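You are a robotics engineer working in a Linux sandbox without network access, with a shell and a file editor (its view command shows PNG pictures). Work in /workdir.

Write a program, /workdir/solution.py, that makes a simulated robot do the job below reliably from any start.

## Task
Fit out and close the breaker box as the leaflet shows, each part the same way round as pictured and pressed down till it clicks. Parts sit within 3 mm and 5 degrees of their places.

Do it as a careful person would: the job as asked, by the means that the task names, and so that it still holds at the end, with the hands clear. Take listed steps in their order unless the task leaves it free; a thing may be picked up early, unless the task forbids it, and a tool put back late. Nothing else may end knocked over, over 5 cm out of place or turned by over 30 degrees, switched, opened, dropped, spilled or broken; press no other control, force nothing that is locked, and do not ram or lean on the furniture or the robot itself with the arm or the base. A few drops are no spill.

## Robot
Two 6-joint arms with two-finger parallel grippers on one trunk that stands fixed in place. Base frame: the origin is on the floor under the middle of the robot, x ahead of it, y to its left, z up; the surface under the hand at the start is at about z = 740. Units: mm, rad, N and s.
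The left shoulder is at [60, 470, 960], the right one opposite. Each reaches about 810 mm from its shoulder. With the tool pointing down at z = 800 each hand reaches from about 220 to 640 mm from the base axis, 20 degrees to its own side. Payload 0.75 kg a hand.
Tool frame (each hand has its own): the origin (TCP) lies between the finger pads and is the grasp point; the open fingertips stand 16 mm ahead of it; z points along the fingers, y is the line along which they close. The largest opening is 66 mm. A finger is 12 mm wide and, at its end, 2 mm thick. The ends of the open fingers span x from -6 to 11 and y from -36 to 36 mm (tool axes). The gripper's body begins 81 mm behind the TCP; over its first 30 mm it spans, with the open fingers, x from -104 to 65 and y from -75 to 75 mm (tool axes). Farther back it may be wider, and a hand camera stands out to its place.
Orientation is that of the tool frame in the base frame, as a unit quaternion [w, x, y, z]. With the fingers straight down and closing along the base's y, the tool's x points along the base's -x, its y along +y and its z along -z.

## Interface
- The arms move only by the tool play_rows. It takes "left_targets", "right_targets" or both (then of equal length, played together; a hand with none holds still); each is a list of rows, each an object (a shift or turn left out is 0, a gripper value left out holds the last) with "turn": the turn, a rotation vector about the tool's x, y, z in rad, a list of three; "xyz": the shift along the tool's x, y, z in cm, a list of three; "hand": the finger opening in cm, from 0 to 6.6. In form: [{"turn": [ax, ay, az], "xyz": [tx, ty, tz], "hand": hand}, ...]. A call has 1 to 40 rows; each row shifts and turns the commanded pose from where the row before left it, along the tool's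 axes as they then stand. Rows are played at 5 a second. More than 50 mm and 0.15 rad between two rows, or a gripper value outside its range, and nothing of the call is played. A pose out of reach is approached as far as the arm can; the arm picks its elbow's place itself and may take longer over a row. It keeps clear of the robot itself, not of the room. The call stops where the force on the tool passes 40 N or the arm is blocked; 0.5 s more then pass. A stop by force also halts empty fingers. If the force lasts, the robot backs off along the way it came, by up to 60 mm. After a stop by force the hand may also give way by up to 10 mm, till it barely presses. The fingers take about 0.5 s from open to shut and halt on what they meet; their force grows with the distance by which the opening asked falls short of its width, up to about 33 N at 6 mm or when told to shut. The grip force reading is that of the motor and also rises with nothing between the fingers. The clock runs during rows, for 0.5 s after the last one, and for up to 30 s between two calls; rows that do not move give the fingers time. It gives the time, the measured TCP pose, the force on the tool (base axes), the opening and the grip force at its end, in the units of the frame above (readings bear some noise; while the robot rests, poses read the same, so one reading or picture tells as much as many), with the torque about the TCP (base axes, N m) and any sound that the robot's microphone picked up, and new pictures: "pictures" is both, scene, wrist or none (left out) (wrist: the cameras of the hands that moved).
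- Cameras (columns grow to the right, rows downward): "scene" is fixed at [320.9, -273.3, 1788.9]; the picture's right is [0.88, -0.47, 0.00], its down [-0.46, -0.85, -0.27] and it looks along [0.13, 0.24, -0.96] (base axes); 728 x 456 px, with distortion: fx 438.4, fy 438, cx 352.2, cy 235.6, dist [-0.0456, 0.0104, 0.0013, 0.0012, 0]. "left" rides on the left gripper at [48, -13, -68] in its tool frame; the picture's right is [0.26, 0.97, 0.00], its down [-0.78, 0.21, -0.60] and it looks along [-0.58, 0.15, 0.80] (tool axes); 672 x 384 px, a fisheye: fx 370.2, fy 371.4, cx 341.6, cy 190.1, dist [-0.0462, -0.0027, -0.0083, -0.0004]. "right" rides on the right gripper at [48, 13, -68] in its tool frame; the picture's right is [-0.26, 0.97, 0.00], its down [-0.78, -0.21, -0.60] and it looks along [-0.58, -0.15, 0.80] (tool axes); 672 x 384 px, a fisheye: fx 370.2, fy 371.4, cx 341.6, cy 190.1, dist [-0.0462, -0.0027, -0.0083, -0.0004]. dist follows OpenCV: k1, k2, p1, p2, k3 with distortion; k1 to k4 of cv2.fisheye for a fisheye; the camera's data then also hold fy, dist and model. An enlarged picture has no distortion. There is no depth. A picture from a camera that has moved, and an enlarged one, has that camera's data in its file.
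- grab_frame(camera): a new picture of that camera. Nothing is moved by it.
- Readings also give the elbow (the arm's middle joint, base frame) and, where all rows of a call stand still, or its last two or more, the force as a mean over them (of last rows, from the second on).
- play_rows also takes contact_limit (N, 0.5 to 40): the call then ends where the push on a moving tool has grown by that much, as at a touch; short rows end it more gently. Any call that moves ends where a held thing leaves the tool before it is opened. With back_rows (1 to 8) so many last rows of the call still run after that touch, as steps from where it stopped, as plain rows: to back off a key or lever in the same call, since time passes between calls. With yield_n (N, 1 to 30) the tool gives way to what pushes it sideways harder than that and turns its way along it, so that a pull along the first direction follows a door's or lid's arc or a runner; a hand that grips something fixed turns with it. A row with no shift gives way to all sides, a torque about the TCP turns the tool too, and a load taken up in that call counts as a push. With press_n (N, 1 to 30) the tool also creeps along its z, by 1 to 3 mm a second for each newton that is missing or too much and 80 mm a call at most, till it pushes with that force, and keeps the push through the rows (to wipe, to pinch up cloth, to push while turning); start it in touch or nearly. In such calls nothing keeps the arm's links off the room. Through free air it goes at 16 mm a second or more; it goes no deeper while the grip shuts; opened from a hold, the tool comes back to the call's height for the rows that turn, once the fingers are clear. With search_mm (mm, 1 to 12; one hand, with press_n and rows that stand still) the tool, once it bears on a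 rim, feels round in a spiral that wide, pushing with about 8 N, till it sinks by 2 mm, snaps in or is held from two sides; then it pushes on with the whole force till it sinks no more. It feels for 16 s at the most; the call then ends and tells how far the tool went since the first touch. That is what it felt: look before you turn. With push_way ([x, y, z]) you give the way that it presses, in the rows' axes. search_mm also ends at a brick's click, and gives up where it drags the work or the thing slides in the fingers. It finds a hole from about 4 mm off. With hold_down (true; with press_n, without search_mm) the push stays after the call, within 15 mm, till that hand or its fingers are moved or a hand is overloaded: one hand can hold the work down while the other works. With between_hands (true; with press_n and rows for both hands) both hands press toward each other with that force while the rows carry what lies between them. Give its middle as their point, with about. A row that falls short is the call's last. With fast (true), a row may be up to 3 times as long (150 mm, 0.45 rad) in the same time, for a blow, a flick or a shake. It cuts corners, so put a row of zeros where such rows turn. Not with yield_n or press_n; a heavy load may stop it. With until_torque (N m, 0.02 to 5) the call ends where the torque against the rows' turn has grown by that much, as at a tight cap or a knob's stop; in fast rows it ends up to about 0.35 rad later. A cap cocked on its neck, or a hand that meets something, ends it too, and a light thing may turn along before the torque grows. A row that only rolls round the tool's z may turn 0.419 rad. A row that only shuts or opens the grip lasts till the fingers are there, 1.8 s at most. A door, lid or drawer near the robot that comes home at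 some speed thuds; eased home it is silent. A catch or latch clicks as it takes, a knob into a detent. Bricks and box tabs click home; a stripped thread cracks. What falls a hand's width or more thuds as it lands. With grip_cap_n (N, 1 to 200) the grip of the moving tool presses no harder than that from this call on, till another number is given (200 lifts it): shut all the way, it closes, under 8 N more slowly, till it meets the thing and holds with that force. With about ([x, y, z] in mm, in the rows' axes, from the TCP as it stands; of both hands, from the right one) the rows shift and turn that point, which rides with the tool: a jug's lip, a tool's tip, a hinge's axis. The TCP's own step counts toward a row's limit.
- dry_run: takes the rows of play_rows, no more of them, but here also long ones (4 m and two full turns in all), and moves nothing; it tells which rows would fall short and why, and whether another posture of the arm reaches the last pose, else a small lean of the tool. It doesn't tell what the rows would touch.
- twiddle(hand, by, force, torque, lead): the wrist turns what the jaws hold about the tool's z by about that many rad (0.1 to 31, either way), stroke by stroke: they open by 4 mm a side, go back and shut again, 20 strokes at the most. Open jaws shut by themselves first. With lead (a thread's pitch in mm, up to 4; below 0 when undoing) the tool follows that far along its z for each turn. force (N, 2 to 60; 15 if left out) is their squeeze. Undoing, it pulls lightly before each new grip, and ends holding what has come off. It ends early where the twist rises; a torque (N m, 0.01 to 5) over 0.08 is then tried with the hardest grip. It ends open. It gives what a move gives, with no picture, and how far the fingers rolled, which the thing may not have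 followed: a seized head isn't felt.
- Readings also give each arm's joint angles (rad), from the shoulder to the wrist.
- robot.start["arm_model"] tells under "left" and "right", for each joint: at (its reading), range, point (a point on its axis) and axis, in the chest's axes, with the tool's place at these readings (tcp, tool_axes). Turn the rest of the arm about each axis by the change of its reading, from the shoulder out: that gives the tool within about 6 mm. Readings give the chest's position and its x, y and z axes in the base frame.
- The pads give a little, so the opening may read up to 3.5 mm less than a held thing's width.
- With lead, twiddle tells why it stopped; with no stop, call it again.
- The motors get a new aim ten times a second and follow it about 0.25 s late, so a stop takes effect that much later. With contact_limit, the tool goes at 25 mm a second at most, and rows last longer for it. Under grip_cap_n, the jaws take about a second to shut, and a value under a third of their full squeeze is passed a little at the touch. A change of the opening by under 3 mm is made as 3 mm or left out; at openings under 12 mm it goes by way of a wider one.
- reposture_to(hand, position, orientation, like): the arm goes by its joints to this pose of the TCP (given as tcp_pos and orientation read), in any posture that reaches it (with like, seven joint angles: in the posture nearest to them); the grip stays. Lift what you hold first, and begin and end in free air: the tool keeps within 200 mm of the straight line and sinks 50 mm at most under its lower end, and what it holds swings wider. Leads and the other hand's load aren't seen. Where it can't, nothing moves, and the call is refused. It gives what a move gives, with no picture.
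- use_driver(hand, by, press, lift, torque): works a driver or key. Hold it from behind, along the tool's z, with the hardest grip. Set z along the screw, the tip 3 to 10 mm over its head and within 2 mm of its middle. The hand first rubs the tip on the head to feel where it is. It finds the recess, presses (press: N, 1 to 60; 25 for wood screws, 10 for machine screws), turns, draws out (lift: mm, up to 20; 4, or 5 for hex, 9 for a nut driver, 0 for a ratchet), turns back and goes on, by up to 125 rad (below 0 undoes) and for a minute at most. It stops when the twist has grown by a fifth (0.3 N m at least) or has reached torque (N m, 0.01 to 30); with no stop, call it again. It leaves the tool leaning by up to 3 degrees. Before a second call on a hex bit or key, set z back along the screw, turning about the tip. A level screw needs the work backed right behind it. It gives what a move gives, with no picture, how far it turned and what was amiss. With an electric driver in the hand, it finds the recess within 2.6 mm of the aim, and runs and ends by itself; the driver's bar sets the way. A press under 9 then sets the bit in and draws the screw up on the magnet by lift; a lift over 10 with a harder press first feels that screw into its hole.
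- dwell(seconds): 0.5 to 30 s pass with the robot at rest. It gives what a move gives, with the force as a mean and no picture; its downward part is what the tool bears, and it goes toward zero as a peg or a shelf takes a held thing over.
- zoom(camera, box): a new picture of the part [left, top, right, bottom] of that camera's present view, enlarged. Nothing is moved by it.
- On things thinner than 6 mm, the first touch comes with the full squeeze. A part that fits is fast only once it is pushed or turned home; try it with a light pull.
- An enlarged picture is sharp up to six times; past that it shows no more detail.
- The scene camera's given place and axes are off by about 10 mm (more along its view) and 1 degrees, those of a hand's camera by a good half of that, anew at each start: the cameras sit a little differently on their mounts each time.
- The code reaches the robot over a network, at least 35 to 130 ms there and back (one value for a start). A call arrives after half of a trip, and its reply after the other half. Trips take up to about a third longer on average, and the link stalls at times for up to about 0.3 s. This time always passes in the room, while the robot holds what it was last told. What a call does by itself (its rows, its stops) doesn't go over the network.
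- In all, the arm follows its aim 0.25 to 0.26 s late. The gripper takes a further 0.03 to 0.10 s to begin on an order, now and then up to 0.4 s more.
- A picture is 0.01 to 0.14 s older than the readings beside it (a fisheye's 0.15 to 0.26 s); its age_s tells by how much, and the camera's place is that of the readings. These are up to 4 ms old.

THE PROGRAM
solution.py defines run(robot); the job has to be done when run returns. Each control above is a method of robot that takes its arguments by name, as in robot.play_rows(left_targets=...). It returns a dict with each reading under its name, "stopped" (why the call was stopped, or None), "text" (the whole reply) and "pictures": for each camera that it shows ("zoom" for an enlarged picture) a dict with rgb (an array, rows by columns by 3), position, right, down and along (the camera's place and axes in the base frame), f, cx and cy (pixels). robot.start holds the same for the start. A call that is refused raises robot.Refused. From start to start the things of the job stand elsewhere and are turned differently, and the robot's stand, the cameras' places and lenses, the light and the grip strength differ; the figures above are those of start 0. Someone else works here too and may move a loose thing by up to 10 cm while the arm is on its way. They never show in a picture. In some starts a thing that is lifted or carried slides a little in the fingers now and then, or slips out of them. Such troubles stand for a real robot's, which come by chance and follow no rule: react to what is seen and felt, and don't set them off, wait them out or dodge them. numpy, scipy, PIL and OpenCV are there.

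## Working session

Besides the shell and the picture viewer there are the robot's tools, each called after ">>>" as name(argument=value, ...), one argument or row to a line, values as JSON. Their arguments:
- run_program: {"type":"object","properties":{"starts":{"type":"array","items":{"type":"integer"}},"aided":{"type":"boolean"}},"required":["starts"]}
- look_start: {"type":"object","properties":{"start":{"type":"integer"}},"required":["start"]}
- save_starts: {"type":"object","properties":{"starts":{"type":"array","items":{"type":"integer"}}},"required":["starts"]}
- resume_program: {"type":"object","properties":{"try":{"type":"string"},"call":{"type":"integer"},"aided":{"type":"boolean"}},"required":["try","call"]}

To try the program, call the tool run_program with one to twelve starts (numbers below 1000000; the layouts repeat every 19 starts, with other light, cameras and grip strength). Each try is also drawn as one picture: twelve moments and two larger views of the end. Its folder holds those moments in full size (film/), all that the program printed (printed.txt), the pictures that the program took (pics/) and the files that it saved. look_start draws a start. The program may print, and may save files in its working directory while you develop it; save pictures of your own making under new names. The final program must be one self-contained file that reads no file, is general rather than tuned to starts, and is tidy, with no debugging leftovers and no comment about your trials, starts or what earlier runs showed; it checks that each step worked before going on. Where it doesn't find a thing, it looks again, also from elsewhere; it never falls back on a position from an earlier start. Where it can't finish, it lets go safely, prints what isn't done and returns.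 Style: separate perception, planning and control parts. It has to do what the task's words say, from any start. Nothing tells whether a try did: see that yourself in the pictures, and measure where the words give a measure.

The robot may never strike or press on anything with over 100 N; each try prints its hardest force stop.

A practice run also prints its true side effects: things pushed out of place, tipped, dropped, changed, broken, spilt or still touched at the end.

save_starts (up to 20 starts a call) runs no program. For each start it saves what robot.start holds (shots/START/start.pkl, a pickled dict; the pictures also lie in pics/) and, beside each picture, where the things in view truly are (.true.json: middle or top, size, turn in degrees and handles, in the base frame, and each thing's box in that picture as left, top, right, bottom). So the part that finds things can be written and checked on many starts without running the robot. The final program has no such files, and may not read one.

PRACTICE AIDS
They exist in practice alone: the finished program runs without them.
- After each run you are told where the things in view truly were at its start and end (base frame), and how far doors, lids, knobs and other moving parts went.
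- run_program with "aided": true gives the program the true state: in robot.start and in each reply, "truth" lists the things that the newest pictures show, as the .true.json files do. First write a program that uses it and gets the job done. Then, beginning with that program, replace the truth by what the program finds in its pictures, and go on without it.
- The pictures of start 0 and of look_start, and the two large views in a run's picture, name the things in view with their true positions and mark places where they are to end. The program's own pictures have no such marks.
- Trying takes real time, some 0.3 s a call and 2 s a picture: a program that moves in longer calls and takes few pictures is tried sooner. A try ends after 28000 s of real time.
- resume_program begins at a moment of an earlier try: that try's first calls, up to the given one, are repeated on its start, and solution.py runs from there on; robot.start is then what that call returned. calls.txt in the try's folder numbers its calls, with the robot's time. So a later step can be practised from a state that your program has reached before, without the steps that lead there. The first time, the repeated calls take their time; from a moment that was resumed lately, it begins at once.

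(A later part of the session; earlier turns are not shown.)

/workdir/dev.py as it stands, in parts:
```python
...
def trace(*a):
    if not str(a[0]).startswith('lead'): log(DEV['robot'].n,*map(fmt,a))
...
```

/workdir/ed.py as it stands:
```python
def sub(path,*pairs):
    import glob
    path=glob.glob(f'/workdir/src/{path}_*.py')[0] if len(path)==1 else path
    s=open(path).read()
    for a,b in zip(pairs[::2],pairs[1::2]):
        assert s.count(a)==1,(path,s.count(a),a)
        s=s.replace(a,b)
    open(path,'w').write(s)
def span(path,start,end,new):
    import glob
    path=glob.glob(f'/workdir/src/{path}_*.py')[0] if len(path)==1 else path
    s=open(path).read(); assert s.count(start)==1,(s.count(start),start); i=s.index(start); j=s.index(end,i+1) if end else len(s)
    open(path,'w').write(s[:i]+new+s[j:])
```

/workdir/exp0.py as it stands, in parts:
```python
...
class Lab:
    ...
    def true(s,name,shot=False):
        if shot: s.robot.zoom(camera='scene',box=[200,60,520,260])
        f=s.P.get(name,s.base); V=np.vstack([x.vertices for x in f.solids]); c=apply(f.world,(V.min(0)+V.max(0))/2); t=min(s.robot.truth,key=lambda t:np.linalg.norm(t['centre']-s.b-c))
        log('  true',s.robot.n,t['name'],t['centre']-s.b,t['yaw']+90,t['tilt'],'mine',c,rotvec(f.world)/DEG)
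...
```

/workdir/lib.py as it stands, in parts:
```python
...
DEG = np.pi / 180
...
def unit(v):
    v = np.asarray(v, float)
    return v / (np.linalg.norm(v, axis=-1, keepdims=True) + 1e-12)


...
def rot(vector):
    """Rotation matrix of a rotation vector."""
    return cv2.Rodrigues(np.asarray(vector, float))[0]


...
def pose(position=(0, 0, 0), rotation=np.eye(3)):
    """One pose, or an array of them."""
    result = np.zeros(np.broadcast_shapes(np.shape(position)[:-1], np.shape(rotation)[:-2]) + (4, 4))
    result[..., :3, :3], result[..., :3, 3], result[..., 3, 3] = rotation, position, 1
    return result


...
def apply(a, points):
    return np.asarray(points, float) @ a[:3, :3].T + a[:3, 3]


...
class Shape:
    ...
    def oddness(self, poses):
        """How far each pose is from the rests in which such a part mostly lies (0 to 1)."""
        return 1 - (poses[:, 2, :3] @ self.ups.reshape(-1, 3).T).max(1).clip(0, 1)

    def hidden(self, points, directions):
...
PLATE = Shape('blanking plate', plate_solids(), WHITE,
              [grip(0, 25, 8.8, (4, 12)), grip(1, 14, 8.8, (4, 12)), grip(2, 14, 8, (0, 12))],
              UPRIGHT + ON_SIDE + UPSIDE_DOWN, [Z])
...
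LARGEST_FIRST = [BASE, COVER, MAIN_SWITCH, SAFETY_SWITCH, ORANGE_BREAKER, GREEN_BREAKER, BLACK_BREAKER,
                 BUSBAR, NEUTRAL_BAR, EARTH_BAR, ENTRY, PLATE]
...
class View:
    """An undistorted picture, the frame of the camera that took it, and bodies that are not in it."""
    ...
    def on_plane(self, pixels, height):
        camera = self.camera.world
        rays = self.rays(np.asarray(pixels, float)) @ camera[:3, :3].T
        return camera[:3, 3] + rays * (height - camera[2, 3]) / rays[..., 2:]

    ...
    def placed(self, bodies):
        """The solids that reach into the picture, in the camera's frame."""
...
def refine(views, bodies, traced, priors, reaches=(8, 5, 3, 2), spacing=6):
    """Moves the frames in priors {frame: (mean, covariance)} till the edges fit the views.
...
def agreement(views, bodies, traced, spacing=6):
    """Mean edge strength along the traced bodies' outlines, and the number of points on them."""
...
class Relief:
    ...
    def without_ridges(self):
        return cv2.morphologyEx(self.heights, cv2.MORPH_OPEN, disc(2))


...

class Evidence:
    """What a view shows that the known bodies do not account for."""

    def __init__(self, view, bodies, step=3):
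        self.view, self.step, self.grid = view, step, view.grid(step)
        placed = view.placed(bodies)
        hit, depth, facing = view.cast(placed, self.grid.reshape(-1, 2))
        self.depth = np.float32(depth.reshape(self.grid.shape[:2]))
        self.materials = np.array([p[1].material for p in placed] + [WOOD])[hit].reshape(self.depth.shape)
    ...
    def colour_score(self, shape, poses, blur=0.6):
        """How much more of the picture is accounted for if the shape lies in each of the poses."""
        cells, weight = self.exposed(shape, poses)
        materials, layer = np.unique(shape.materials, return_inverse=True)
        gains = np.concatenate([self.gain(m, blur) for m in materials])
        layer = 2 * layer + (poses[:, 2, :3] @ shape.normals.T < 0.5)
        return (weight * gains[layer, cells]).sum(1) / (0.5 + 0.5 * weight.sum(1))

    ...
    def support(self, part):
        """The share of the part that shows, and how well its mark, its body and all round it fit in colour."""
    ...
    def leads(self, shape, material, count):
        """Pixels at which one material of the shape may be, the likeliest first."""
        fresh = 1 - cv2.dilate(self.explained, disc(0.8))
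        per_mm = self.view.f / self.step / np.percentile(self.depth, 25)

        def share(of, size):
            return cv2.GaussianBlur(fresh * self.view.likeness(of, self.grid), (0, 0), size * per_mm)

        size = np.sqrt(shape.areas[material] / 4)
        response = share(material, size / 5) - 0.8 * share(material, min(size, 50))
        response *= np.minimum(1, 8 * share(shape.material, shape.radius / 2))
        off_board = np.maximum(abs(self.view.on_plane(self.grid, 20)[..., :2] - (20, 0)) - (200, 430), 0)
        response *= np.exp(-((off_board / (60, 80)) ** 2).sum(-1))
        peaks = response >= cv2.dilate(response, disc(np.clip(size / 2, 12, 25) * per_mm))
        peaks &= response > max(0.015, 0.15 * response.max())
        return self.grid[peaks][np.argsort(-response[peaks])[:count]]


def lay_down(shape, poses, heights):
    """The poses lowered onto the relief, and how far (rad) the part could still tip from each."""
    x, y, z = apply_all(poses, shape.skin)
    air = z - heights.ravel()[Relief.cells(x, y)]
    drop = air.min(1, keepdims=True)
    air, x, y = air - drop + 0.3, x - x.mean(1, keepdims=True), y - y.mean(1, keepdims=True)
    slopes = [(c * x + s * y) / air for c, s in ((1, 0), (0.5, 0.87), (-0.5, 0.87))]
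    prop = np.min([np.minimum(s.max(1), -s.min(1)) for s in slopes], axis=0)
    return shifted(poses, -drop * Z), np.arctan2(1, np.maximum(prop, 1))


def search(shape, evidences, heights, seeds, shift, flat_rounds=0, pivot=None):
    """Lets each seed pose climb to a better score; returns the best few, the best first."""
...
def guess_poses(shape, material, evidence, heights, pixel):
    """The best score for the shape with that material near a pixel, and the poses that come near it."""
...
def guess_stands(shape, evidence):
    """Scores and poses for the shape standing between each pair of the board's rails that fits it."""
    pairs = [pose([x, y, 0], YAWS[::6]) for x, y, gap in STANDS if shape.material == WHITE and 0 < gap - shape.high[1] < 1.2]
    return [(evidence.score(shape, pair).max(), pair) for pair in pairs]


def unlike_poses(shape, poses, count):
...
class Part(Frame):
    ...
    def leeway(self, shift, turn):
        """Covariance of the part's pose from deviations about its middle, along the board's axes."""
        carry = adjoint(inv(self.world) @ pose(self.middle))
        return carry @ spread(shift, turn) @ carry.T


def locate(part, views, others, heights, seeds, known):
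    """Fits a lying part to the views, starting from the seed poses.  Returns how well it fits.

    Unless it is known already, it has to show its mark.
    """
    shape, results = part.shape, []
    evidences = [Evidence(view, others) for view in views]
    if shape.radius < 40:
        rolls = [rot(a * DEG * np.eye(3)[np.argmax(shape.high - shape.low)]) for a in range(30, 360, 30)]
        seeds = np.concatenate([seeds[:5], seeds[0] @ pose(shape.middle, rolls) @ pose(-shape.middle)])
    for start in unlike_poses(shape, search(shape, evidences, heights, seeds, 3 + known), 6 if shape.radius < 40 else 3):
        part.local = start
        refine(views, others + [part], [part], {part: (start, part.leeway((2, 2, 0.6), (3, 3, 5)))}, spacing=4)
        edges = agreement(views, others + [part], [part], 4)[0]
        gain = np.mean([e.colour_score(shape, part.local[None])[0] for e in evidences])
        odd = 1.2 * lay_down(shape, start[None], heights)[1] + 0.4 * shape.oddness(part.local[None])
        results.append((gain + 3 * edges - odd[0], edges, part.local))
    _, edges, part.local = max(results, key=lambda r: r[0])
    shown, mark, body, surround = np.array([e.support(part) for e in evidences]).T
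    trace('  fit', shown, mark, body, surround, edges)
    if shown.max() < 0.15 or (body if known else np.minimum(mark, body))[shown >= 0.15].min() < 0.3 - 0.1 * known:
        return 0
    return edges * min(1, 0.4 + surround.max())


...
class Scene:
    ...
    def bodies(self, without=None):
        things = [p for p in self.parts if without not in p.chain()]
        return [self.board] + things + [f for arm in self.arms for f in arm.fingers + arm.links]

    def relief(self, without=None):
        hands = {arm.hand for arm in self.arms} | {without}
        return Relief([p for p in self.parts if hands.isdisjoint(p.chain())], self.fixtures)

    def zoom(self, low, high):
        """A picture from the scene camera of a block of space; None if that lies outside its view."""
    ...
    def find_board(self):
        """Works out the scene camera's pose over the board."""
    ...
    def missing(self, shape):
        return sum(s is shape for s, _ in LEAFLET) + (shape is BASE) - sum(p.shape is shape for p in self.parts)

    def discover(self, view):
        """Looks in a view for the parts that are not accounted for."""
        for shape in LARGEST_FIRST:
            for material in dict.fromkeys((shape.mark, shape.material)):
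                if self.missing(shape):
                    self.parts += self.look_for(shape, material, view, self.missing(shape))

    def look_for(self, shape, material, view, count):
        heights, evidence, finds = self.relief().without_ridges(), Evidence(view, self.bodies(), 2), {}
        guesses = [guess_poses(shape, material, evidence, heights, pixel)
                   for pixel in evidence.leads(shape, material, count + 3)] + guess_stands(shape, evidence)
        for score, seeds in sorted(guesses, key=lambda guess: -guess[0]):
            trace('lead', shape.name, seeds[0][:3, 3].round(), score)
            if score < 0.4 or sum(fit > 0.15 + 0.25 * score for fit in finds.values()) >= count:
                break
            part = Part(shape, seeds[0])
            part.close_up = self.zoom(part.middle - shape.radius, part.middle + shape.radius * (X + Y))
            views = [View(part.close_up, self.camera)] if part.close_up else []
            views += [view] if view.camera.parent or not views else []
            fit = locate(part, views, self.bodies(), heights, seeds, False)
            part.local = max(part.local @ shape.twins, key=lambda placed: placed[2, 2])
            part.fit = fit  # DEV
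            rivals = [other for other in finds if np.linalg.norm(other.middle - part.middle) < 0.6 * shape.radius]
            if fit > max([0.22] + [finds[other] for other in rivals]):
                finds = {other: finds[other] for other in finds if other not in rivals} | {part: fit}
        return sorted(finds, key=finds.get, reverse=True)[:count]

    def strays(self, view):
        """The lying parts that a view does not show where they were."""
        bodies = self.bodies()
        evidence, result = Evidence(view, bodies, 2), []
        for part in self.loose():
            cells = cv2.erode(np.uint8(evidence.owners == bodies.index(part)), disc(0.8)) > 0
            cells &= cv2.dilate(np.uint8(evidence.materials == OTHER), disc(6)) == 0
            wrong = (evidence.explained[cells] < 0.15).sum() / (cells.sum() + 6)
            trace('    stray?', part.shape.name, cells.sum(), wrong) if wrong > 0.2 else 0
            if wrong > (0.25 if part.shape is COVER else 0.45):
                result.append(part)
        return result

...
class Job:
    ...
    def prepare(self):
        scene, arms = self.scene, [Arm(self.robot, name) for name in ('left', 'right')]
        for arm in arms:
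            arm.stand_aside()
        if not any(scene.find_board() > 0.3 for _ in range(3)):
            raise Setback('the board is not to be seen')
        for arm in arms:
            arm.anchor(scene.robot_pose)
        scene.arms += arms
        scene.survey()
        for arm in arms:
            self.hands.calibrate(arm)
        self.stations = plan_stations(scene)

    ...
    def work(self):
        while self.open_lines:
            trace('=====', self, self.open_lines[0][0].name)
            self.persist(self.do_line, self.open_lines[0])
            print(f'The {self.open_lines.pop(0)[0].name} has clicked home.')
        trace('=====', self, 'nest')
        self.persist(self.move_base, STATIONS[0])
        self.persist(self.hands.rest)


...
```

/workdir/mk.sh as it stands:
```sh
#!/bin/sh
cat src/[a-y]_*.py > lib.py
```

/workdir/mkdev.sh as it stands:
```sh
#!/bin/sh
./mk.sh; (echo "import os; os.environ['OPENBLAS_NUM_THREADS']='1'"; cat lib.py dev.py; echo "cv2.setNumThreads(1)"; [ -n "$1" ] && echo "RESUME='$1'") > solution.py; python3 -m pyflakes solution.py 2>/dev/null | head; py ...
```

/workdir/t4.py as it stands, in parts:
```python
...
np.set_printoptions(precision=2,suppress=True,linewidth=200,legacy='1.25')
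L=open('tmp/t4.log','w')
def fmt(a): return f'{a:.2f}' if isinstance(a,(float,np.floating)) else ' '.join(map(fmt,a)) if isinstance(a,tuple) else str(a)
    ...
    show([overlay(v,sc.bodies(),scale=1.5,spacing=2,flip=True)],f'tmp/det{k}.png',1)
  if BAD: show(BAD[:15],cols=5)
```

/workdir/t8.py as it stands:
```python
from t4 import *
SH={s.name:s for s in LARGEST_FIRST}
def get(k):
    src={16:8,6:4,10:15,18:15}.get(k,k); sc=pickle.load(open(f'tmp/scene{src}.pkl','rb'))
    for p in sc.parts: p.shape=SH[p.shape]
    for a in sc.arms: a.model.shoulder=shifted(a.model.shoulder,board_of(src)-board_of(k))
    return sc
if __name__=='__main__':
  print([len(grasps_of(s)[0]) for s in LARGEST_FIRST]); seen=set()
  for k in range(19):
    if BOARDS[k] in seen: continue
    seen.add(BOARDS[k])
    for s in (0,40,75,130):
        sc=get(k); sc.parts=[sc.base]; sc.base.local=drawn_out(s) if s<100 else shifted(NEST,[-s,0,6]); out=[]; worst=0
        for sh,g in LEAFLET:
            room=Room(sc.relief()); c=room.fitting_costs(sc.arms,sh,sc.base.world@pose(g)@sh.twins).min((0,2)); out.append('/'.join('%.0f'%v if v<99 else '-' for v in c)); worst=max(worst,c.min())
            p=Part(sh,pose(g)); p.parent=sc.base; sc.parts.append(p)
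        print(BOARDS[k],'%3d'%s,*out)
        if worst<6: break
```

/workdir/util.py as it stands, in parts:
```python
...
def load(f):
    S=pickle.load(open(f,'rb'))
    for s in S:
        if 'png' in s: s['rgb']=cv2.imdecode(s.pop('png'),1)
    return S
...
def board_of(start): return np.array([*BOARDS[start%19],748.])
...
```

```bash
cd /workdir && mkdir -p tmp/old018 && cat bak/src018/[a-y]_*.py > tmp/old018/lib.py && cp t4.py fake.py util.py tmp/old018/ && cd tmp/old018 && ln -sfn /workdir/runs runs && ln -sfn /workdir/shots shots && mkdir -p tmp && (OPENBLAS_NUM_THREADS=1 python3 t4.py 0 1 2 4 > a.out 2>&1 &) ; OPENBLAS_NUM_THREADS=1 python3 t4.py 8 9 11 14 > b.out 2>&1; sleep 5; cat a.out b.out; cd /workdir; diff bak/src018/b_models.py src/b_models.py; diff bak/src018/f_scene.py src/f_scene.py | head -60
```

```text
0 ag 0.45 zooms 39 20s minfit 0.33  []
1 ag 0.34 zooms 35 21s minfit 0.36  [] blanking [-0.  0.  5.] t54/0 f0.39
2 ag 0.40 zooms 34 15s minfit 0.33  []
4 ag 0.43 zooms 43 18s minfit 0.36  [] blanking [-1. -1.  3.] t21/0 f0.56
8 ag 0.40 zooms 42 19s minfit 0.32  []
9 ag 0.34 zooms 39 20s minfit 0.33  [] blanking [-0.  1.  2.] t20/15 f0.40
11 ag 0.32 zooms 32 15s minfit 0.35  []
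14 ag 0.40 zooms 40 22s minfit 0.30  [] blanking [-1. -1.  3.] t26/0 f0.51
94c94
<     return ([box((-4.4, 6.4), 52.9, (8, 14.9), ORANGE), box((-6.35, 2.35), 8.85, (14.9, 28.8), ORANGE)]
---
>     return ([box((-3.9, 6.4), 52.9, (8, 14.9), ORANGE), box((-6.35, 2.35), 8.85, (14.9, 28.8), ORANGE)]
99c99
<     solids = frame_of(0, 0, (23, 99.5), (72, 114), (42, 45), WHITE)
---
>     solids = frame_of(0, 0, (23, 99.1), (72, 114), (42, 45), WHITE)
103c103
<                    box((s * 57.2, s * 65.8), 34.8, (45, 59.8), WHITE)]
---
>                    box((s * 59.7, s * 67.3), 34.7, (45, 60), WHITE)]
105c105
<     return solids + [box((-40, -26), 99, (45, 45.1), YELLOW)]
---
>     return solids + [box((-39.5, -26.5), 99.6, (45, 45.1), YELLOW)]
109c109
<     return [box(24.8, 8.6, (4, 11.8), WHITE), box(22.5, 8, (0, 4), WHITE)]
---
>     return [box(24.8, 8.4, (3, 11.8), WHITE), box(22.4, 8.2, (0, 3), WHITE)]
164a165,172
> def distinct_turns(rests, twins):
>     kept = []
>     for turn in (YAWS @ RESTS[list(rests), None]).reshape(-1, 3, 3):
>         if not any(abs(k @ twins[:, :3, :3] - turn).max((1, 2)).min() < 0.01 for k in kept):
>             kept.append(turn)
>     return np.array(kept)
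> 
> 
170c178
<     turns that leave it as it is.
---
>     turns that leave its look as it is, and swaps those of them in which it also fits.
181,182c189,190
<         self.turns, self.parks = (self.distinct((YAWS @ RESTS[list(r), None]).reshape(-1, 3, 3)) for r in (rests, parks))
< 
---
>         self.swaps = self.twins[self.twins[:, 2, 2] > 0]
>         self.turns, self.parks = distinct_turns(rests, self.twins), distinct_turns(parks, self.swaps)
227,233d234
<     def distinct(self, turns):
<         kept = []
<         for turn in turns:
<             if not any(abs(k @ self.twins[:, :3, :3] - turn).max((1, 2)).min() < 0.01 for k in kept):
<                 kept.append(turn)
<         return np.array(kept)
< 
257c258
<               [grip(0, x, 20, (45, 60)) for x in ((-66, -57), (57, 66))], UPRIGHT, rests=UPRIGHT)
---
>               [grip(0, x, 20, (45, 60)) for x in ((-67.5, -59.5), (59.5, 67.5))], UPRIGHT, rests=UPRIGHT)
268c269
<               [grip(0, 7, 10, (0, 18)), grip(1, 7, 17, (0, 18)), grip(2, 7, 10, (0, 18))], UPRIGHT + ON_FACE, [X, Y, Z])
---
>               [grip(0, 7, 10, (0, 18)), grip(1, 7, 17, (0, 18)), grip(2, 7, 10, (0, 18))], UPRIGHT + ON_FACE + UPSIDE_DOWN, [X, Y, Z])
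275c276
<            + [(BUSBAR, (-35, -9, 35)), (COVER, (0, 0, 24)), (PLATE, (0, -72, 65)), (PLATE, (0, -90, 65))])
---
>            + [(BUSBAR, (-35, -9, 35)), (COVER, (0, 0, 24)), (PLATE, (0, -72, 66)), (PLATE, (0, -90, 66))])
283,285c284,286
< PRESS_POINTS = {ENTRY: (0, 0, 18), NEUTRAL_BAR: (0, 0, 30), EARTH_BAR: (0, 0, 30), BUSBAR: (-2, 0, 29),
<                 COVER: (-36, 0, 45), PLATE: (0, 0, 12)}
< MODULE_LEAD_IN, MODULE_PRESS_POINT = (0, -5, 10), (12, 0, 64)
---
> PRESS_SPOTS = {ENTRY: [(0, 0, 18)], NEUTRAL_BAR: [(0, 0, 30)], EARTH_BAR: [(0, 0, 30)], BUSBAR: [(-2, 0, 29)],
>                COVER: [(-36, 0, 45), (36, 0, 45), (-36, 70, 45), (-36, -70, 45)], PLATE: [(0, 0, 12), (8, 0, 12)]}
> MODULE_LEAD_IN, MODULE_SPOTS = (0, -5, 10), [(10, 0, 64)]
95c95,96
<             fit = locate(part, views, self.bodies(), heights, seeds)
---
>             fit = locate(part, views, self.bodies(), heights, seeds, False)
>             part.local = max(part.local @ shape.twins, key=lambda placed: placed[2, 2])
125,128c126,129
<         fit = locate(part, views, others, self.relief(part).without_ridges(), np.array([before] * 5), 4)
<         if fit < 0.22 or agreement(views[:1], others + [part], [part], 4)[0] < 0.22:
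<             part.local = before
<         return part.local is not before
---
>         fit = locate(part, views, others, self.relief(part).without_ridges(), np.array([before] * 5), True)
>         found = min(fit, agreement(views[:1], others + [part], [part], 4)[0]) > 0.22
>         part.local = part.shape.nearest(part.local, before) if found else before
>         return found
197c198
<     for start, bonus in ((part.local, 0.05), (seeds[0], 0)):
---
>     for start, play in ((part.gripped, 0.6), (part.gripped, 3), (seeds[0], 1.5)):
199,203c200,207
<         refine([view], others + [part], [part], {part: (start, carry @ spread((1.5, 0.4, 1.5), (1, 3, 1)) @ carry.T)},
<                (16, 12, 8, 5, 3, 2))
<         results.append((agreement([view], others + [part], [part])[0] + bonus, part.local))
<     trace('  held', results[0][0], results[1][0], apart(results[0][1], results[1][1]))
<     fit, part.local = max(results, key=lambda r: r[0])
---
>         leeway = carry @ spread((play, 0.4, play), (1, 2 + play, 1)) @ carry.T
>         refine([view], others + [part], [part], {part: (start, leeway)}, (12, 8, 5, 3, 2) if play < 2 else (24, 16, 8, 5, 3, 2))
>         results.append((agreement([view], others + [part], [part])[0], part.local))
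>     trace('  held', *[r[0] for r in results], *[apart(part.gripped, r[1])[0] for r in results])
>     (fit, part.local), slipped = results[0], max(results[1:], key=lambda r: r[0])
>     if slipped[0] > 1.25 * fit + 0.03:
>         fit, part.local = slipped
>         part.gripped = part.local
```

```bash
cd /workdir && cat util.py; ls -t tmp/*.png | head -3
```

```text
import pickle, cv2, numpy as np, glob, json
def load(f):
    S=pickle.load(open(f,'rb'))
    for s in S:
        if 'png' in s: s['rgb']=cv2.imdecode(s.pop('png'),1)
    return S
def show(ims,out='tmp/m.png',cols=2,scale=1):
    w=max(i.shape[1] for i in ims);h=max(i.shape[0] for i in ims);rows=(len(ims)+cols-1)//cols
    M=np.zeros((h*rows,w*cols,3),np.uint8)
    for k,i in enumerate(ims): M[h*(k//cols):h*(k//cols)+i.shape[0],w*(k%cols):w*(k%cols)+i.shape[1]]=i if i.ndim==3 else i[...,None]
    if scale!=1: M=cv2.resize(M,None,fx=scale,fy=scale,interpolation=cv2.INTER_AREA if scale<1 else cv2.INTER_CUBIC)
    cv2.imwrite(out,M[...,::-1])
def pic(run,n):
    f=glob.glob(f'{run}/pics/{n:03d}_*.png')[0] if isinstance(n,int) else f'{run}/pics/{n}.png'
    p=json.load(open(f[:-4]+'.json')); p={k:(np.array(v) if isinstance(v,list) else v) for k,v in p.items()}
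    p['rgb']=cv2.imread(f)[...,::-1].copy(); return p
def scatter(x,y,title='',c=None,size=(330,240)):
    W,H=size; im=np.full((H,W,3),255,np.uint8); x=np.asarray(x,float);y=np.asarray(y,float)
    x0,x1,y0,y1=x.min(),x.max()+1e-9,y.min(),y.max()+1e-9
    u=10+(x-x0)/(x1-x0)*(W-20); v=H-22-(y-y0)/(y1-y0)*(H-44)
    if y0<0<y1: vv=int(H-22+y0/(y1-y0)*(H-44)); cv2.line(im,(0,vv),(W,vv),(200,200,200))
    cols=[(220,0,0),(0,0,220),(0,160,0),(0,0,0),(200,120,0),(150,0,150)]
    for i in range(len(x)): cv2.circle(im,(int(u[i]),int(v[i])),2,cols[int(c[i])%6] if c is not None else cols[3],-1)
    cv2.putText(im,f'{title} y[{y0:.3g},{y1:.3g}]',(4,13),0,0.42,(0,0,0)); cv2.putText(im,f'x[{x0:.3g},{x1:.3g}]',(4,H-5),0,0.42,(0,0,0)); im[:,-1]=0; im[-1]=0
    return im
def overlay(view,bodies,traced=None,scale=1,spacing=4,flip=False):
    im=cv2.resize(view.rgb,None,fx=scale,fy=scale,interpolation=cv2.INTER_CUBIC) if scale!=1 else view.rgb.copy()
    o=view.outline(bodies,traced or bodies,spacing)
    if len(o):
        for p in (view.pixels(o.in_camera())+0.5)*scale-0.5: cv2.circle(im,(int(round(p[0]*16)),int(round(p[1]*16))),10,(255,0,255),-1,cv2.LINE_AA,4)
    return im[::-1,::-1] if flip else im
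BOARDS=[(490,-30),(540,20),(440,-30),(490,-30),(440,70),(540,20),(440,70),(440,-80),(540,70),(540,20),(490,20),(540,20),(540,-30),(490,70),(440,-30),(490,20),(590,70),(540,70),(490,20)]
def board_of(start): return np.array([*BOARDS[start%19],748.])
def callpic(run,n):
    """picture taken by call n"""
    L=[l for l in open(f'runs/{run}/calls.txt') if ' zoom' in l or 'zoom(' in l]
    F=sorted(glob.glob(f'runs/{run}/pics/*_zoom.png'),key=lambda f:int(f.split('/')[-1].split('_')[0]))
    return pic(f'runs/{run}',F[[int(l.split()[0]) for l in L].index(n)-len(L)].split('/')[-1][:-4])
tmp/m.png
tmp/det14.png
tmp/det15.png
```

View /workdir/tmp/m.png

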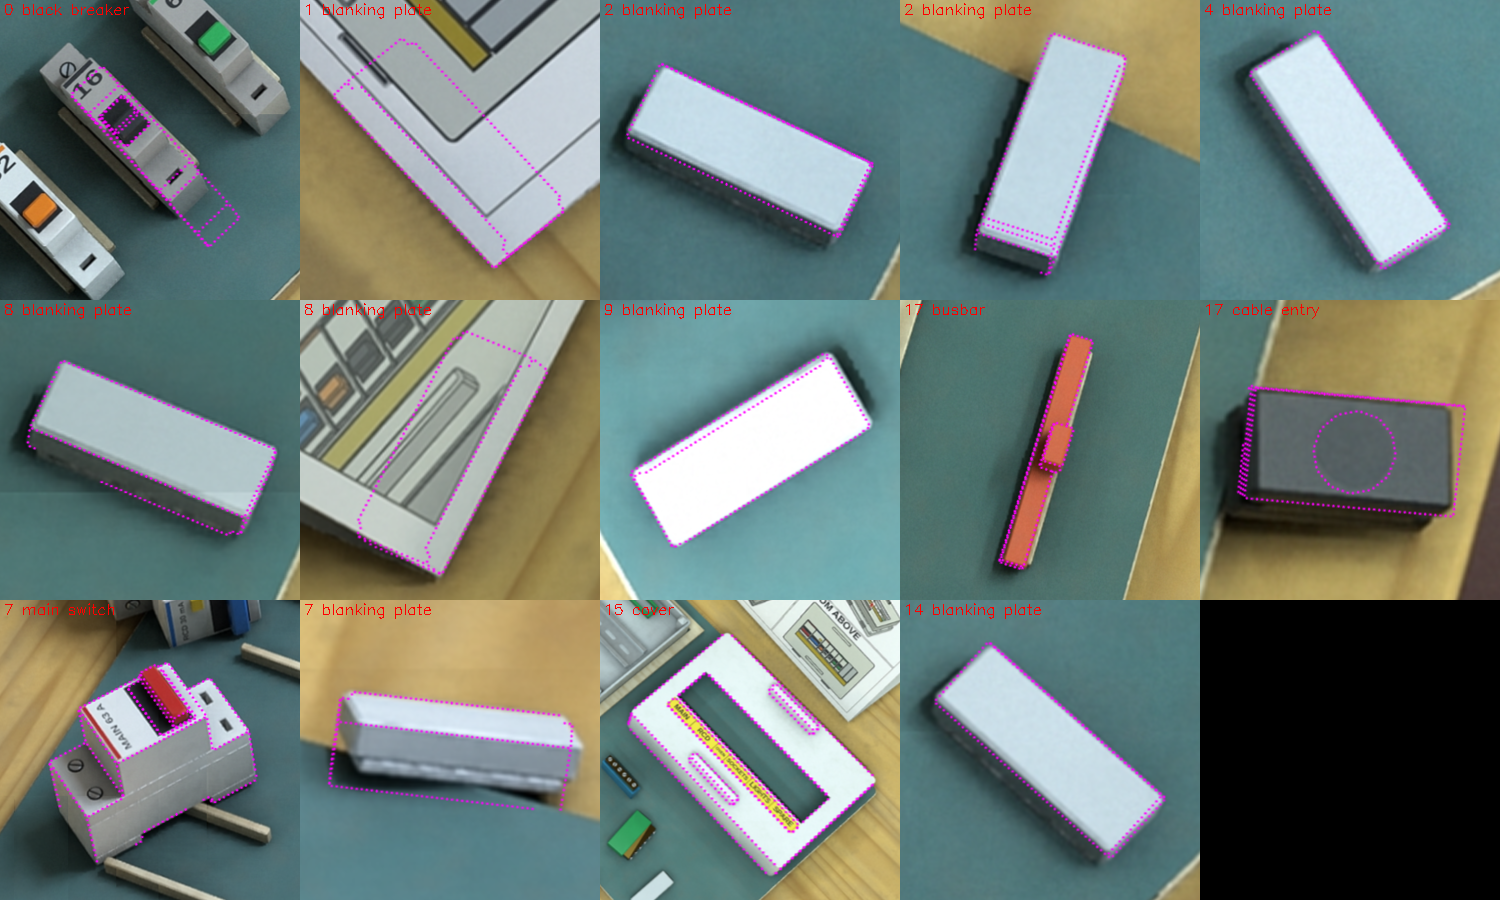

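```bash
cd /workdir && awk '/^===== (0|1|8|11)$/{p=1;k=$2;print;next} /^=====/{p=0} p' tmp/t4.log | awk '/=====/{k=$2;print} /^lead/{show=(k==0&&/black/)||((k==1||k==8)&&/blank/)||(k==11&&/safety/)} show&&!/survey/' | cut -c1-100
```

```text
===== 0
lead black breaker [-64. 381.   0.] 1.21
  fit [0.99] [0.97] [0.96] [0.87] 0.44
lead black breaker [-65. 380.   0.] 1.20
  fit [0.98] [0.86] [0.96] [0.87] 0.44
lead black breaker [-64. 229.   0.] 1.00
  fit [0.99] [0.99] [0.77] [0.79] 0.24
lead black breaker [-65. 230.   0.] 0.92
  fit [0.99] [0.24] [0.84] [0.91] 0.27
lead black breaker [140. 467.  -8.] 0.89
  fit [0.86] [0.96] [0.94] [0.17] 0.06
lead black breaker [-60. 228.   0.] 0.87
  fit [0.99] [0.22] [0.84] [0.91] 0.27
lead black breaker [-65. 330.   0.] 0.41
  fit [1.] [0.27] [0.66] [0.85] 0.21
lead black breaker [-65. 280.   0.] 0.40
  fit [0.99] [0.26] [0.67] [0.86] 0.21
lead black breaker [-65. 180.   0.] 0.36
===== 1
lead blanking plate [-138. -385.    0.] 1.34
  fit [1.] [0.97] [0.97] [0.95] 0.53
lead blanking plate [-173. -312.   -8.] 1.30
  fit [1.] [0.92] [0.92] [0.93] 0.30
lead blanking plate [ 232. -221.    4.] 1.21
  fit [1.] [0.92] [0.92] [0.55] 0.37
lead blanking plate [217. 151.  -8.] 1.12
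  fit [1.] [0.9] [0.9] [0.55] 0.28
lead blanking plate [-119.  477.    4.] 1.05
  fit [1.] [0.99] [0.99] [0.01] 0.12
===== 8
===== 8
lead blanking plate [-121. -326.    0.] 1.37
  fit [1.] [0.99] [0.99] [0.99] 0.61
lead blanking plate [259. 122.  -8.] 1.31
  fit [1.] [0.93] [0.93] [0.6] 0.38
lead blanking plate [-22. 461.  -6.] 1.29
  fit [0.99] [0.99] [0.99] [0.16] 0.33
lead blanking plate [168. 476.  -8.] 1.12
  fit [1.] [0.99] [0.99] [0.21] 0.09
lead blanking plate [-141. -438.    0.] 0.84
===== 11
===== 11
lead safety switch [126. 337.  18.] 1.29
  fit [0.89] [0.02] [0.97] [0.91] 0.52
lead safety switch [ 52. 474.  -8.] 0.75
  fit [0.9] [0.43] [0.92] [0.16] 0.08
lead safety switch [-63. 474.  -8.] 0.74
  fit [0.9] [0.15] [0.96] [0.14] 0.06
lead safety switch [-49. 474.  -8.] 0.70
  fit [0.91] [0.73] [0.73] [0.16] 0.06
lead safety switch [ 75. 345.   0.] 0.39
lead safety switch [127. 337.  18.] 1.29
  fit [0.89] [0.02] [0.97] [0.91] 0.52
lead safety switch [-22. 364.  18.] 0.86
  fit [0.88] [0.11] [0.8] [0.58] 0.22
lead safety switch [-64. 324.  19.] 0.85
  fit [0.88] [0.08] [0.77] [0.6] 0.21
lead safety switch [-105.  452.   10.] 0.76
  fit [0.88] [0.13] [0.97] [0.22] 0.07
lead safety switch [ 75. 345.   0.] 0.39
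```

```bash
cd /workdir && cat tmp/lay.py | head -20; python3 - <<'E'
import json,glob,numpy as np,collections
from util import *
D=collections.defaultdict(list)
for k in range(19):
    f=glob.glob(f'shots/{k}/**/*scene.true.json',recursive=True)
    T=json.load(open(f[0])); T=T['things'] if isinstance(T,dict) and 'things' in T else T
    for t in T:
        n=t['name'].split()[0]
        if any(w in t['name'] for w in('blank','cable','bar','switch','cover')): D[[w for w in('blank','cable','busbar','bar','switch','cover') if w in t['name']][0]].append([*(np.array(t['centre'])-board_of(k)),t.get('tilt',0)])
for n,v in D.items():
    v=np.array(v); print(n,len(v),v[:,:3].min(0).round(),v[:,:3].max(0).round(),sorted(v[:,3].round().astype(int).tolist()))
E
```

```text
import json,glob,numpy as np
short={'red-lever main switch':'red','blue-lever safety switch':'blue','comb busbar':'bus','neutral bar':'N','earth bar':'E','cable entry':'ent','blanking plate':'pl','front cover':'cov'}
for s in range(19):
    f=glob.glob(f'shots/{s}/pics/*scene*.true.json')[0]; T=json.load(open(f)); 
    if isinstance(T,dict): T=T.get('things',T)
    b=np.array([t for t in T if 'board' in t['name']][0]['centre'])
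    print(s,b[:2].astype(int),' | '.join(f"{short[t['name']]} {','.join(str(int(v)) for v in t['centre']-b)} y{t['yaw']+90:.0f} t{t['tilt']:.0f}" for t in T if t['name'] in short))
bar 38 [-171. -300.    2.] [-49. -47.  15.] [0, 0, 0, 0, 0, 0, 0, 0, 0, 0, 0, 0, 0, 0, 0, 0, 0, 0, 0, 0, 0, 0, 0, 0, 0, 0, 0, 0, 0, 90, 90, 90, 90, 90, 90, 90, 111, 115]
cable 38 [-180. -325.   -1.] [-65. -47.   9.] [0, 0, 0, 0, 0, 0, 0, 0, 0, 0, 0, 0, 0, 0, 0, 0, 0, 76, 80, 90, 90, 90, 90, 90, 90, 90, 90, 90, 90, 90, 90, 90, 90, 90, 94, 96, 98, 120]
switch 38 [ 75. 120.  14.] [186. 361.  38.] [0, 0, 0, 0, 0, 0, 0, 0, 4, 79, 80, 82, 86, 89, 90, 90, 90, 90, 90, 90, 90, 90, 90, 90, 90, 90, 90, 90, 90, 90, 90, 90, 92, 94, 94, 95, 97, 99]
busbar 19 [-168. -199.   -1.] [-101.    0.   15.] [0, 0, 0, 0, 0, 0, 0, 0, 0, 0, 0, 0, 0, 0, 0, 0, 0, 91, 92]
cover 19 [  70. -338.   28.] [ 128. -280.   30.] [0, 0, 0, 0, 0, 0, 0, 0, 0, 0, 0, 0, 0, 0, 0, 0, 0, 0, 3]
blank 38 [-173. -431.   -2.] [ -56. -157.    6.] [0, 0, 0, 0, 0, 0, 0, 0, 0, 0, 0, 0, 0, 0, 0, 0, 0, 0, 0, 0, 0, 0, 0, 0, 0, 0, 0, 0, 0, 0, 13, 14, 15, 20, 23, 30, 42, 90]
```

```bash
cd /workdir && python3 - <<'E'
from ed import *
span('e','def locate(',None,'''def locate(part, views, others, heights, seeds):
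    """Fits a lying part to the views, starting from the seed poses.

    Returns how well it fits, and how well its mark does.
    """
    shape, results = part.shape, []
    evidences = [Evidence(view, others) for view in views]
    if shape.radius < 40:
        rolls = [rot(a * DEG * np.eye(3)[np.argmax(shape.high - shape.low)]) for a in range(30, 360, 30)]
        seeds = np.concatenate([seeds[:5], seeds[0] @ pose(shape.middle, rolls) @ pose(-shape.middle)])
    starts = unlike_poses(shape, search(shape, evidences, heights, seeds, 3.5), 6 if shape.radius < 40 else 3)
    for start in starts + [lay_down(shape, shape.upright(starts[0])[None], heights)[0][0]] * (shape is PLATE):
        part.local = start
        refine(views, others + [part], [part], {part: (start, part.leeway((2, 2, 0.6), (3, 3, 5)))}, spacing=4)
        edges = agreement(views, others + [part], [part], 4)[0]
        gain = np.mean([e.colour_score(shape, part.local[None])[0] for e in evidences])
        odd = 2 * lay_down(shape, start[None], heights)[1] + 0.5 * shape.oddness(part.local[None])
        trace('lead   cand', part.local[2, :3], gain, edges, odd)
        results.append((gain + 3 * edges - odd[0], edges, part.local))
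    _, edges, part.local = max(results, key=lambda r: r[0])
    shown, mark, body, surround = np.array([e.support(part) for e in evidences]).T
    trace('  fit', shown, mark, body, surround, edges)
    if shown.max() < 0.15:
        return 0, 0
    return edges * np.sqrt(body[shown >= 0.15].min()) * (0.2 + 0.8 * surround.max()), mark.max()
''')
sub('e','''        off_board = np.maximum(abs(self.view.on_plane(self.grid, 20)[..., :2] - (20, 0)) - (200, 430), 0)
        response *= np.exp(-((off_board / (60, 80)) ** 2).sum(-1))
''','''        response *= near_board(self.view.on_plane(self.grid, 20))
''','''class Evidence:''','''def near_board(points):
    """A weight that is 1 on the board and fades beside it."""
    return 1 / (1 + ((np.maximum(abs(points[..., :2]) - (190, 440), 0) / 70) ** 2).sum(-1))


class Evidence:''')
sub('b','''        """How far each pose is from the rests in which such a part mostly lies (0 to 1)."""
        return 1 - (poses[:, 2, :3] @ self.ups.reshape(-1, 3).T).max(1).clip(0, 1)
''','''        """How far each pose is from the rests in which such a part mostly lies."""
        overturned = -(poses[:, 2, :3] @ self.twins[:, :3, 2].T).max(1)
        return 1 - (poses[:, 2, :3] @ self.ups.reshape(-1, 3).T).max(1).clip(0, 1) + 0.5 * overturned.clip(0, 1)

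    def upright(self, placed):
        """The pose with its z turned up, and its middle and the bearing of its x left as they are."""
        return pose(apply(placed, self.middle), rot(Z * np.arctan2(placed[1, 0], placed[0, 0]))) @ pose(-self.middle)
''')
span('f','    def discover(','    def strays(','''    def discover(self, view):
        """Looks in a view for the parts that are not accounted for."""
        for shape in 2 * LARGEST_FIRST:
            for material in dict.fromkeys((shape.mark, shape.material)):
                if self.missing(shape):
                    self.parts += self.look_for(shape, material, view, self.missing(shape))

    def look_for(self, shape, material, view, count):
        heights, evidence, finds = self.relief().without_ridges(), Evidence(view, self.bodies(), 2), {}
        ambiguous = any(self.missing(other) for other in LARGEST_FIRST if other is not shape and other.radius == shape.radius)
        guesses = [guess_poses(shape, material, evidence, heights, pixel)
                   for pixel in evidence.leads(shape, material, count + 3)] + guess_stands(shape, evidence)
        for score, seeds in sorted(guesses, key=lambda guess: -guess[0]):
            trace('lead', shape.name, seeds[0][:3, 3].round(), score)
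            if score < 0.4 or sum(fit > 0.12 + 0.2 * score for fit in finds.values()) >= count:
                break
            part = Part(shape, seeds[0])
            part.close_up = self.zoom(part.middle - shape.radius, part.middle + shape.radius * (X + Y))
            views = [View(part.close_up, self.camera)] if part.close_up else []
            views += [view] if view.camera.parent or not views else []
            fit, mark = locate(part, views, self.bodies(), heights, seeds)
            fit *= near_board(part.middle) * (mark > 0.3 or not ambiguous)
            part.local = max(part.local @ shape.twins, key=lambda placed: placed[2, 2])
            part.fit = fit  # DEV
            rivals = [other for other in finds if np.linalg.norm(other.middle - part.middle) < 0.6 * shape.radius]
            if fit > max([0.17] + [finds[other] for other in rivals]):
                finds = {other: finds[other] for other in finds if other not in rivals} | {part: fit}
        return sorted(finds, key=finds.get, reverse=True)[:count]

''')
sub('f','np.array([before] * 5), True)\n        found = min(fit, agreement(views[:1], others + [part], [part], 4)[0]) > 0.22','np.array([before] * 5))[0]\n        found = fit > 0.13 and agreement(views[:1], others + [part], [part], 4)[0] > 0.2')
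sub('j','find_board() > 0.3','find_board() > 0.2')
E
./mk.sh; export OPENBLAS_NUM_THREADS=1; sed -i "s#L=open('tmp/t4.log','w')#L=open('tmp/t4_%s.log'%sys.argv[1],'w')#; s#show(BAD\[:15\],cols=5)#show(BAD[:15],'tmp/bad%s.png'%sys.argv[1],cols=5)#" t4.py; (python3 t4.py 0 1 2 4 5 8 9 11 > tmp/a.out 2>&1 &) ; python3 t4.py 12 13 17 3 7 15 14 > tmp/b.out 2>&1; sleep 20; cat tmp/a.out tmp/b.out
```

```text
0 ag 0.45 zooms 37 17s minfit 0.29  []
1 ag 0.34 zooms 41 20s minfit 0.29  [] cover [-1. -0.  3.] t0/0 f0.62 blanking [-0. -0.  0.] t6/0 f0.48 blanking [-0. -0.  4.] t63/0 f0.34
2 ag 0.40 zooms 31 16s minfit 0.32  [] blanking [-0. -1.  3.] t26/0 f0.49
4 ag 0.43 zooms 36 15s minfit 0.31  [] blanking [-1. -1.  2.] t91/0 f0.37
5 ag 0.41 zooms 39 18s minfit 0.26  []
8 ag 0.40 zooms 39 16s minfit 0.27  [] green [-0.  0.  3.] t3/0 f0.35
9 ag 0.34 zooms 38 16s minfit 0.23  []
11 ag 0.32 zooms 31 13s minfit 0.29  []
12 ag 0.40 zooms 33 13s minfit 0.26  []
13 ag 0.44 zooms 38 15s minfit 0.26  []
17 ag 0.39 zooms 46 18s minfit 0.27  [] busbar [ 1.  0. -1.] t6/0 f0.36
3 ag 0.40 zooms 31 15s minfit 0.29  []
7 ag 0.34 zooms 42 23s minfit 0.25  [] main [ 2. -2. -3.] t1/0 f0.34 blanking [-1.  7.  4.] t84/23 f0.35
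15 ag 0.34 zooms 33 18s minfit 0.32  [] cable [ 0. -1. -0.] t88/80 f0.37
14 ag 0.40 zooms 39 21s minfit 0.26  [] blanking [-0. -1.  1.] t8/0 f0.49
```

```bash
cd /workdir && awk '/=====/{k=$2} /^lead [a-z]/{show=((k==1||k==2||k==4)&&/blank/)} show&&!/survey/{print k,$0}' tmp/t4_0.log | cut -c1-100 | head -70
```

```text
1 lead blanking plate [-139. -385.    0.] 1.33
1 lead   cand [-0.03  0.11  0.99] 0.81 0.51 [0.11]
1 lead   cand [-0.03 -0.15  0.99] 0.81 0.44 [0.24]
1 lead   cand [-0.04 -0.9   0.43] 0.82 0.46 [0.14]
1 lead   cand [-0.02  0.87  0.49] 0.81 0.47 [0.22]
1 lead   cand [-0.05 -0.38  0.92] 0.80 0.36 [0.26]
1 lead   cand [0.07 0.93 0.36] 0.81 0.31 [0.37]
1 lead   cand [-0.03  0.02  1.  ] 0.80 0.36 [0.04]
1   fit [1.] [0.97] [0.97] [0.96] 0.51
1 lead blanking plate [-172. -311.   -8.] 1.29
1 lead   cand [-0.01  0.02  1.  ] 0.75 0.27 [0.06]
1 lead   cand [-0.   -0.47  0.88] 0.72 0.27 [0.14]
1 lead   cand [0.   0.85 0.53] 0.76 0.29 [0.34]
1 lead   cand [ 0.   -0.89  0.45] 0.75 0.37 [0.32]
1 lead   cand [ 0.01 -1.    0.07] 0.69 0.23 [0.19]
1 lead   cand [ 0.01 -0.09 -1.  ] 0.76 0.36 [0.37]
1 lead   cand [-0.01  0.02  1.  ] 0.75 0.27 [0.06]
1   fit [0.99] [0.91] [0.91] [0.94] 0.37
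1 lead blanking plate [ 259. -226.   -8.] 1.21
1 lead   cand [ 0.   -0.01  1.  ] 0.82 0.32 [0.04]
1 lead   cand [0.01 0.01 1.  ] 0.83 0.29 [0.06]
1 lead   cand [0.01 0.05 1.  ] 0.85 0.37 [0.09]
1 lead   cand [ 0.   -0.03 -1.  ] 0.82 0.26 [0.37]
1 lead   cand [-0.   -0.89  0.46] 0.85 0.18 [0.12]
1 lead   cand [-0.   -0.4   0.92] 0.88 0.26 [0.17]
1 lead   cand [ 0.   -0.01  1.  ] 0.82 0.32 [0.04]
1   fit [1.] [0.94] [0.94] [0.55] 0.37
1 lead blanking plate [217. 153.  -8.] 1.13
1 lead   cand [0.01 0.05 1.  ] 0.80 0.31 [0.1]
1 lead   cand [ 0.05 -1.    0.02] 0.76 0.22 [0.24]
1 lead   cand [-0.    1.    0.01] 0.75 0.18 [0.08]
1 lead   cand [-0.01 -0.85  0.53] 0.81 0.24 [0.24]
1 lead   cand [-0.    0.86  0.51] 0.70 0.33 [0.22]
1 lead   cand [-0.03 -0.58  0.81] 0.80 0.26 [0.5]
1 lead   cand [-0.    0.05  1.  ] 0.80 0.30 [0.07]
1   fit [1.] [0.91] [0.91] [0.53] 0.30
1 lead blanking plate [-119.  477.   -8.] 1.04
2 ===== 2
2 lead blanking plate [-122. -319.    8.] 1.33
2 lead   cand [ 0.   -0.43  0.9 ] 0.79 0.50 [0.17]
2 lead   cand [ 0.02  1.   -0.  ] 0.78 0.30 [0.04]
2 lead   cand [ 0.02 -1.   -0.  ] 0.79 0.30 [0.06]
2 lead   cand [0.   0.02 1.  ] 0.76 0.41 [0.03]
2 lead   cand [0.02 0.44 0.9 ] 0.79 0.37 [0.17]
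2 lead   cand [ 0.04 -0.87  0.5 ] 0.76 0.39 [0.13]
2 lead   cand [ 0.   -0.01  1.  ] 0.77 0.39 [0.03]
2   fit [1.] [0.98] [0.98] [0.99] 0.50
2 lead blanking plate [ -91. -392.    0.] 1.32
2 lead   cand [-0.03  0.03  1.  ] 0.76 0.45 [0.06]
2 lead   cand [-0.03 -0.04 -1.  ] 0.76 0.42 [0.31]
2 lead   cand [-0.01 -0.9   0.44] 0.73 0.37 [0.28]
2 lead   cand [-0.01  0.86  0.52] 0.72 0.39 [0.42]
2 lead   cand [-0.02  1.    0.03] 0.67 0.16 [0.12]
2 lead   cand [-0.01  1.    0.  ] 0.66 0.14 [0.12]
2 lead   cand [-0.03  0.03  1.  ] 0.76 0.45 [0.06]
2   fit [1.] [0.97] [0.97] [0.97] 0.45
2 lead blanking plate [-21. 463.  -8.] 1.21
4 ===== 4
4 lead blanking plate [-123. -326.    0.] 1.38
4 lead   cand [ 0.01 -1.    0.01] 0.81 0.36 [0.06]
4 lead   cand [ 0.02  1.   -0.01] 0.81 0.38 [0.04]
4 lead   cand [-0.    0.01  1.  ] 0.80 0.36 [0.03]
4 lead   cand [ 0.   -0.46  0.89] 0.81 0.31 [0.15]
4 lead   cand [0.03 0.49 0.87] 0.79 0.35 [0.15]
4 lead   cand [ 0.02 -0.86  0.5 ] 0.76 0.28 [0.13]
4 lead   cand [-0.  0.  1.] 0.80 0.36 [0.03]
4   fit [1.] [0.99] [0.99] [0.99] 0.38
4 lead blanking plate [-151. -399.    1.] 1.34
4 lead   cand [ 0.   -0.02  1.  ] 0.81 0.43 [0.16]
4 lead   cand [-0.03 -1.    0.05] 0.78 0.26 [0.17]
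```

View /workdir/tmp/bad0.png

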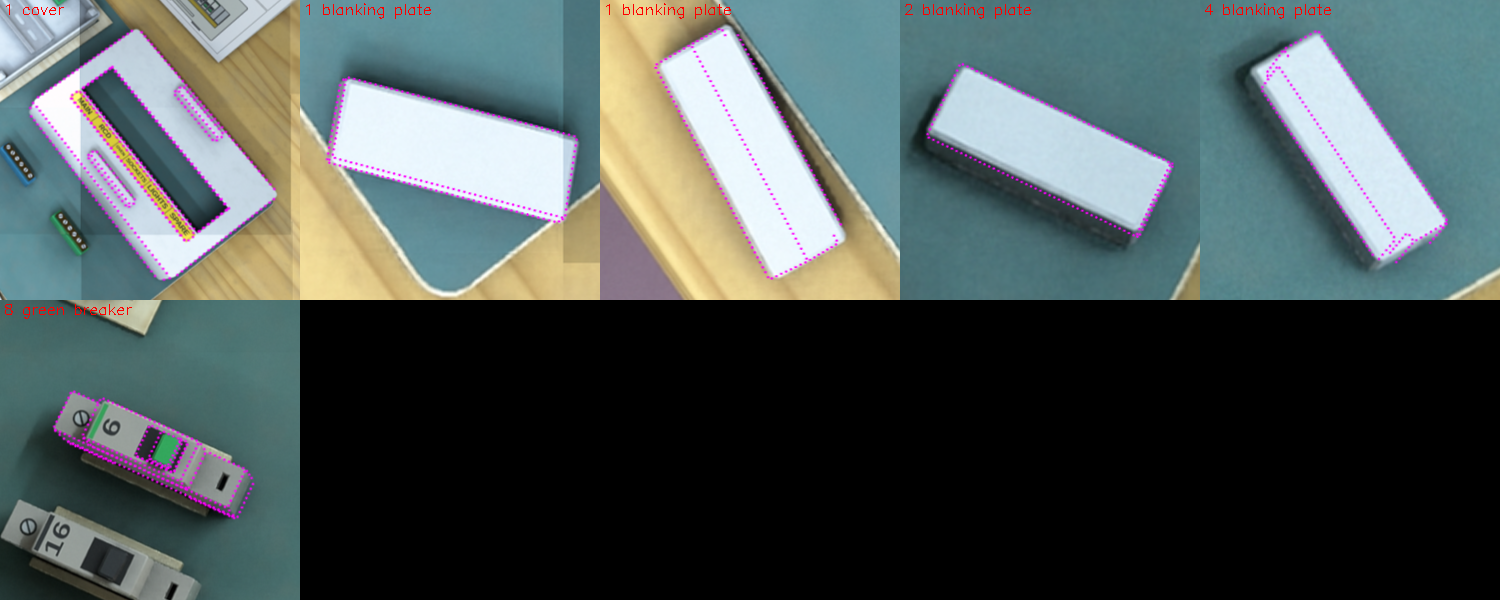

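```bash
cd /workdir && python3 - <<'E'
from ed import *
sub('e','''    slopes = [(c * x + s * y) / air for c, s in ((1, 0), (0.5, 0.87), (-0.5, 0.87))]
''','''    hinges = np.float32(unit(poses[:, :2, :3].transpose(2, 0, 1) + 1e-6)).transpose(0, 2, 1)[..., None]
    slopes = [(c * y - s * x) / air for c, s in (*hinges, (0, 1), (1, 0))]
''','odd = 2 * lay_down','odd = 1.2 * lay_down')
E
./mk.sh; export OPENBLAS_NUM_THREADS=1; (python3 t4.py 0 1 2 4 5 8 9 11 > tmp/a.out 2>&1 &) ; python3 t4.py 12 13 17 3 7 15 14 > tmp/b.out 2>&1; sleep 20; cat tmp/a.out tmp/b.out
```

```text
0 ag 0.45 zooms 36 13s minfit 0.30  []
1 ag 0.34 zooms 42 15s minfit 0.29  [] blanking [-0. -0.  0.] t7/0 f0.48
2 ag 0.40 zooms 31 12s minfit 0.31  [] busbar [-0.  1.  3.] t3/0 f0.42
4 ag 0.43 zooms 35 13s minfit 0.31  [] blanking [-1. -0.  5.] t19/0 f0.54
5 ag 0.41 zooms 39 17s minfit 0.28  []
8 ag 0.40 zooms 39 16s minfit 0.27  []
9 ag 0.34 zooms 41 14s minfit 0.23  [] blanking [-1. -0.  1.] t9/15 f0.34
11 ag 0.32 zooms 32 12s minfit 0.29  [] cover [-1.  0.  3.] t1/0 f0.63
12 ag 0.40 zooms 34 13s minfit 0.26  []
13 ag 0.44 zooms 39 14s minfit 0.26  []
17 ag 0.39 zooms 44 15s minfit 0.24  [] cable [-2. -2. -4.] t89/94 f0.24 blanking [-0.  2.  2.] t73/42 f0.41
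3 ag 0.40 zooms 30 14s minfit 0.29  []
7 ag 0.34 zooms 42 19s minfit 0.25  [] main [ 2. -2. -3.] t1/0 f0.34
15 ag 0.34 zooms 33 16s minfit 0.32  [] cover [-1. -1.  4.] t0/0 f0.63
14 ag 0.40 zooms 39 17s minfit 0.26  []
```

```bash
cd /workdir && python3 - <<'E'
from ed import *
sub('j',"            print(f'The {self.open_lines.pop(0)[0].name} has clicked home.')\n","            self.open_lines.pop(0)\n")
E
./mkdev.sh && cp -r src bak/src019; timeout 500 python3 t10.py 9 2>&1 | tail -3
```

```text
9 calls 743 t 1242 cpu 43
```

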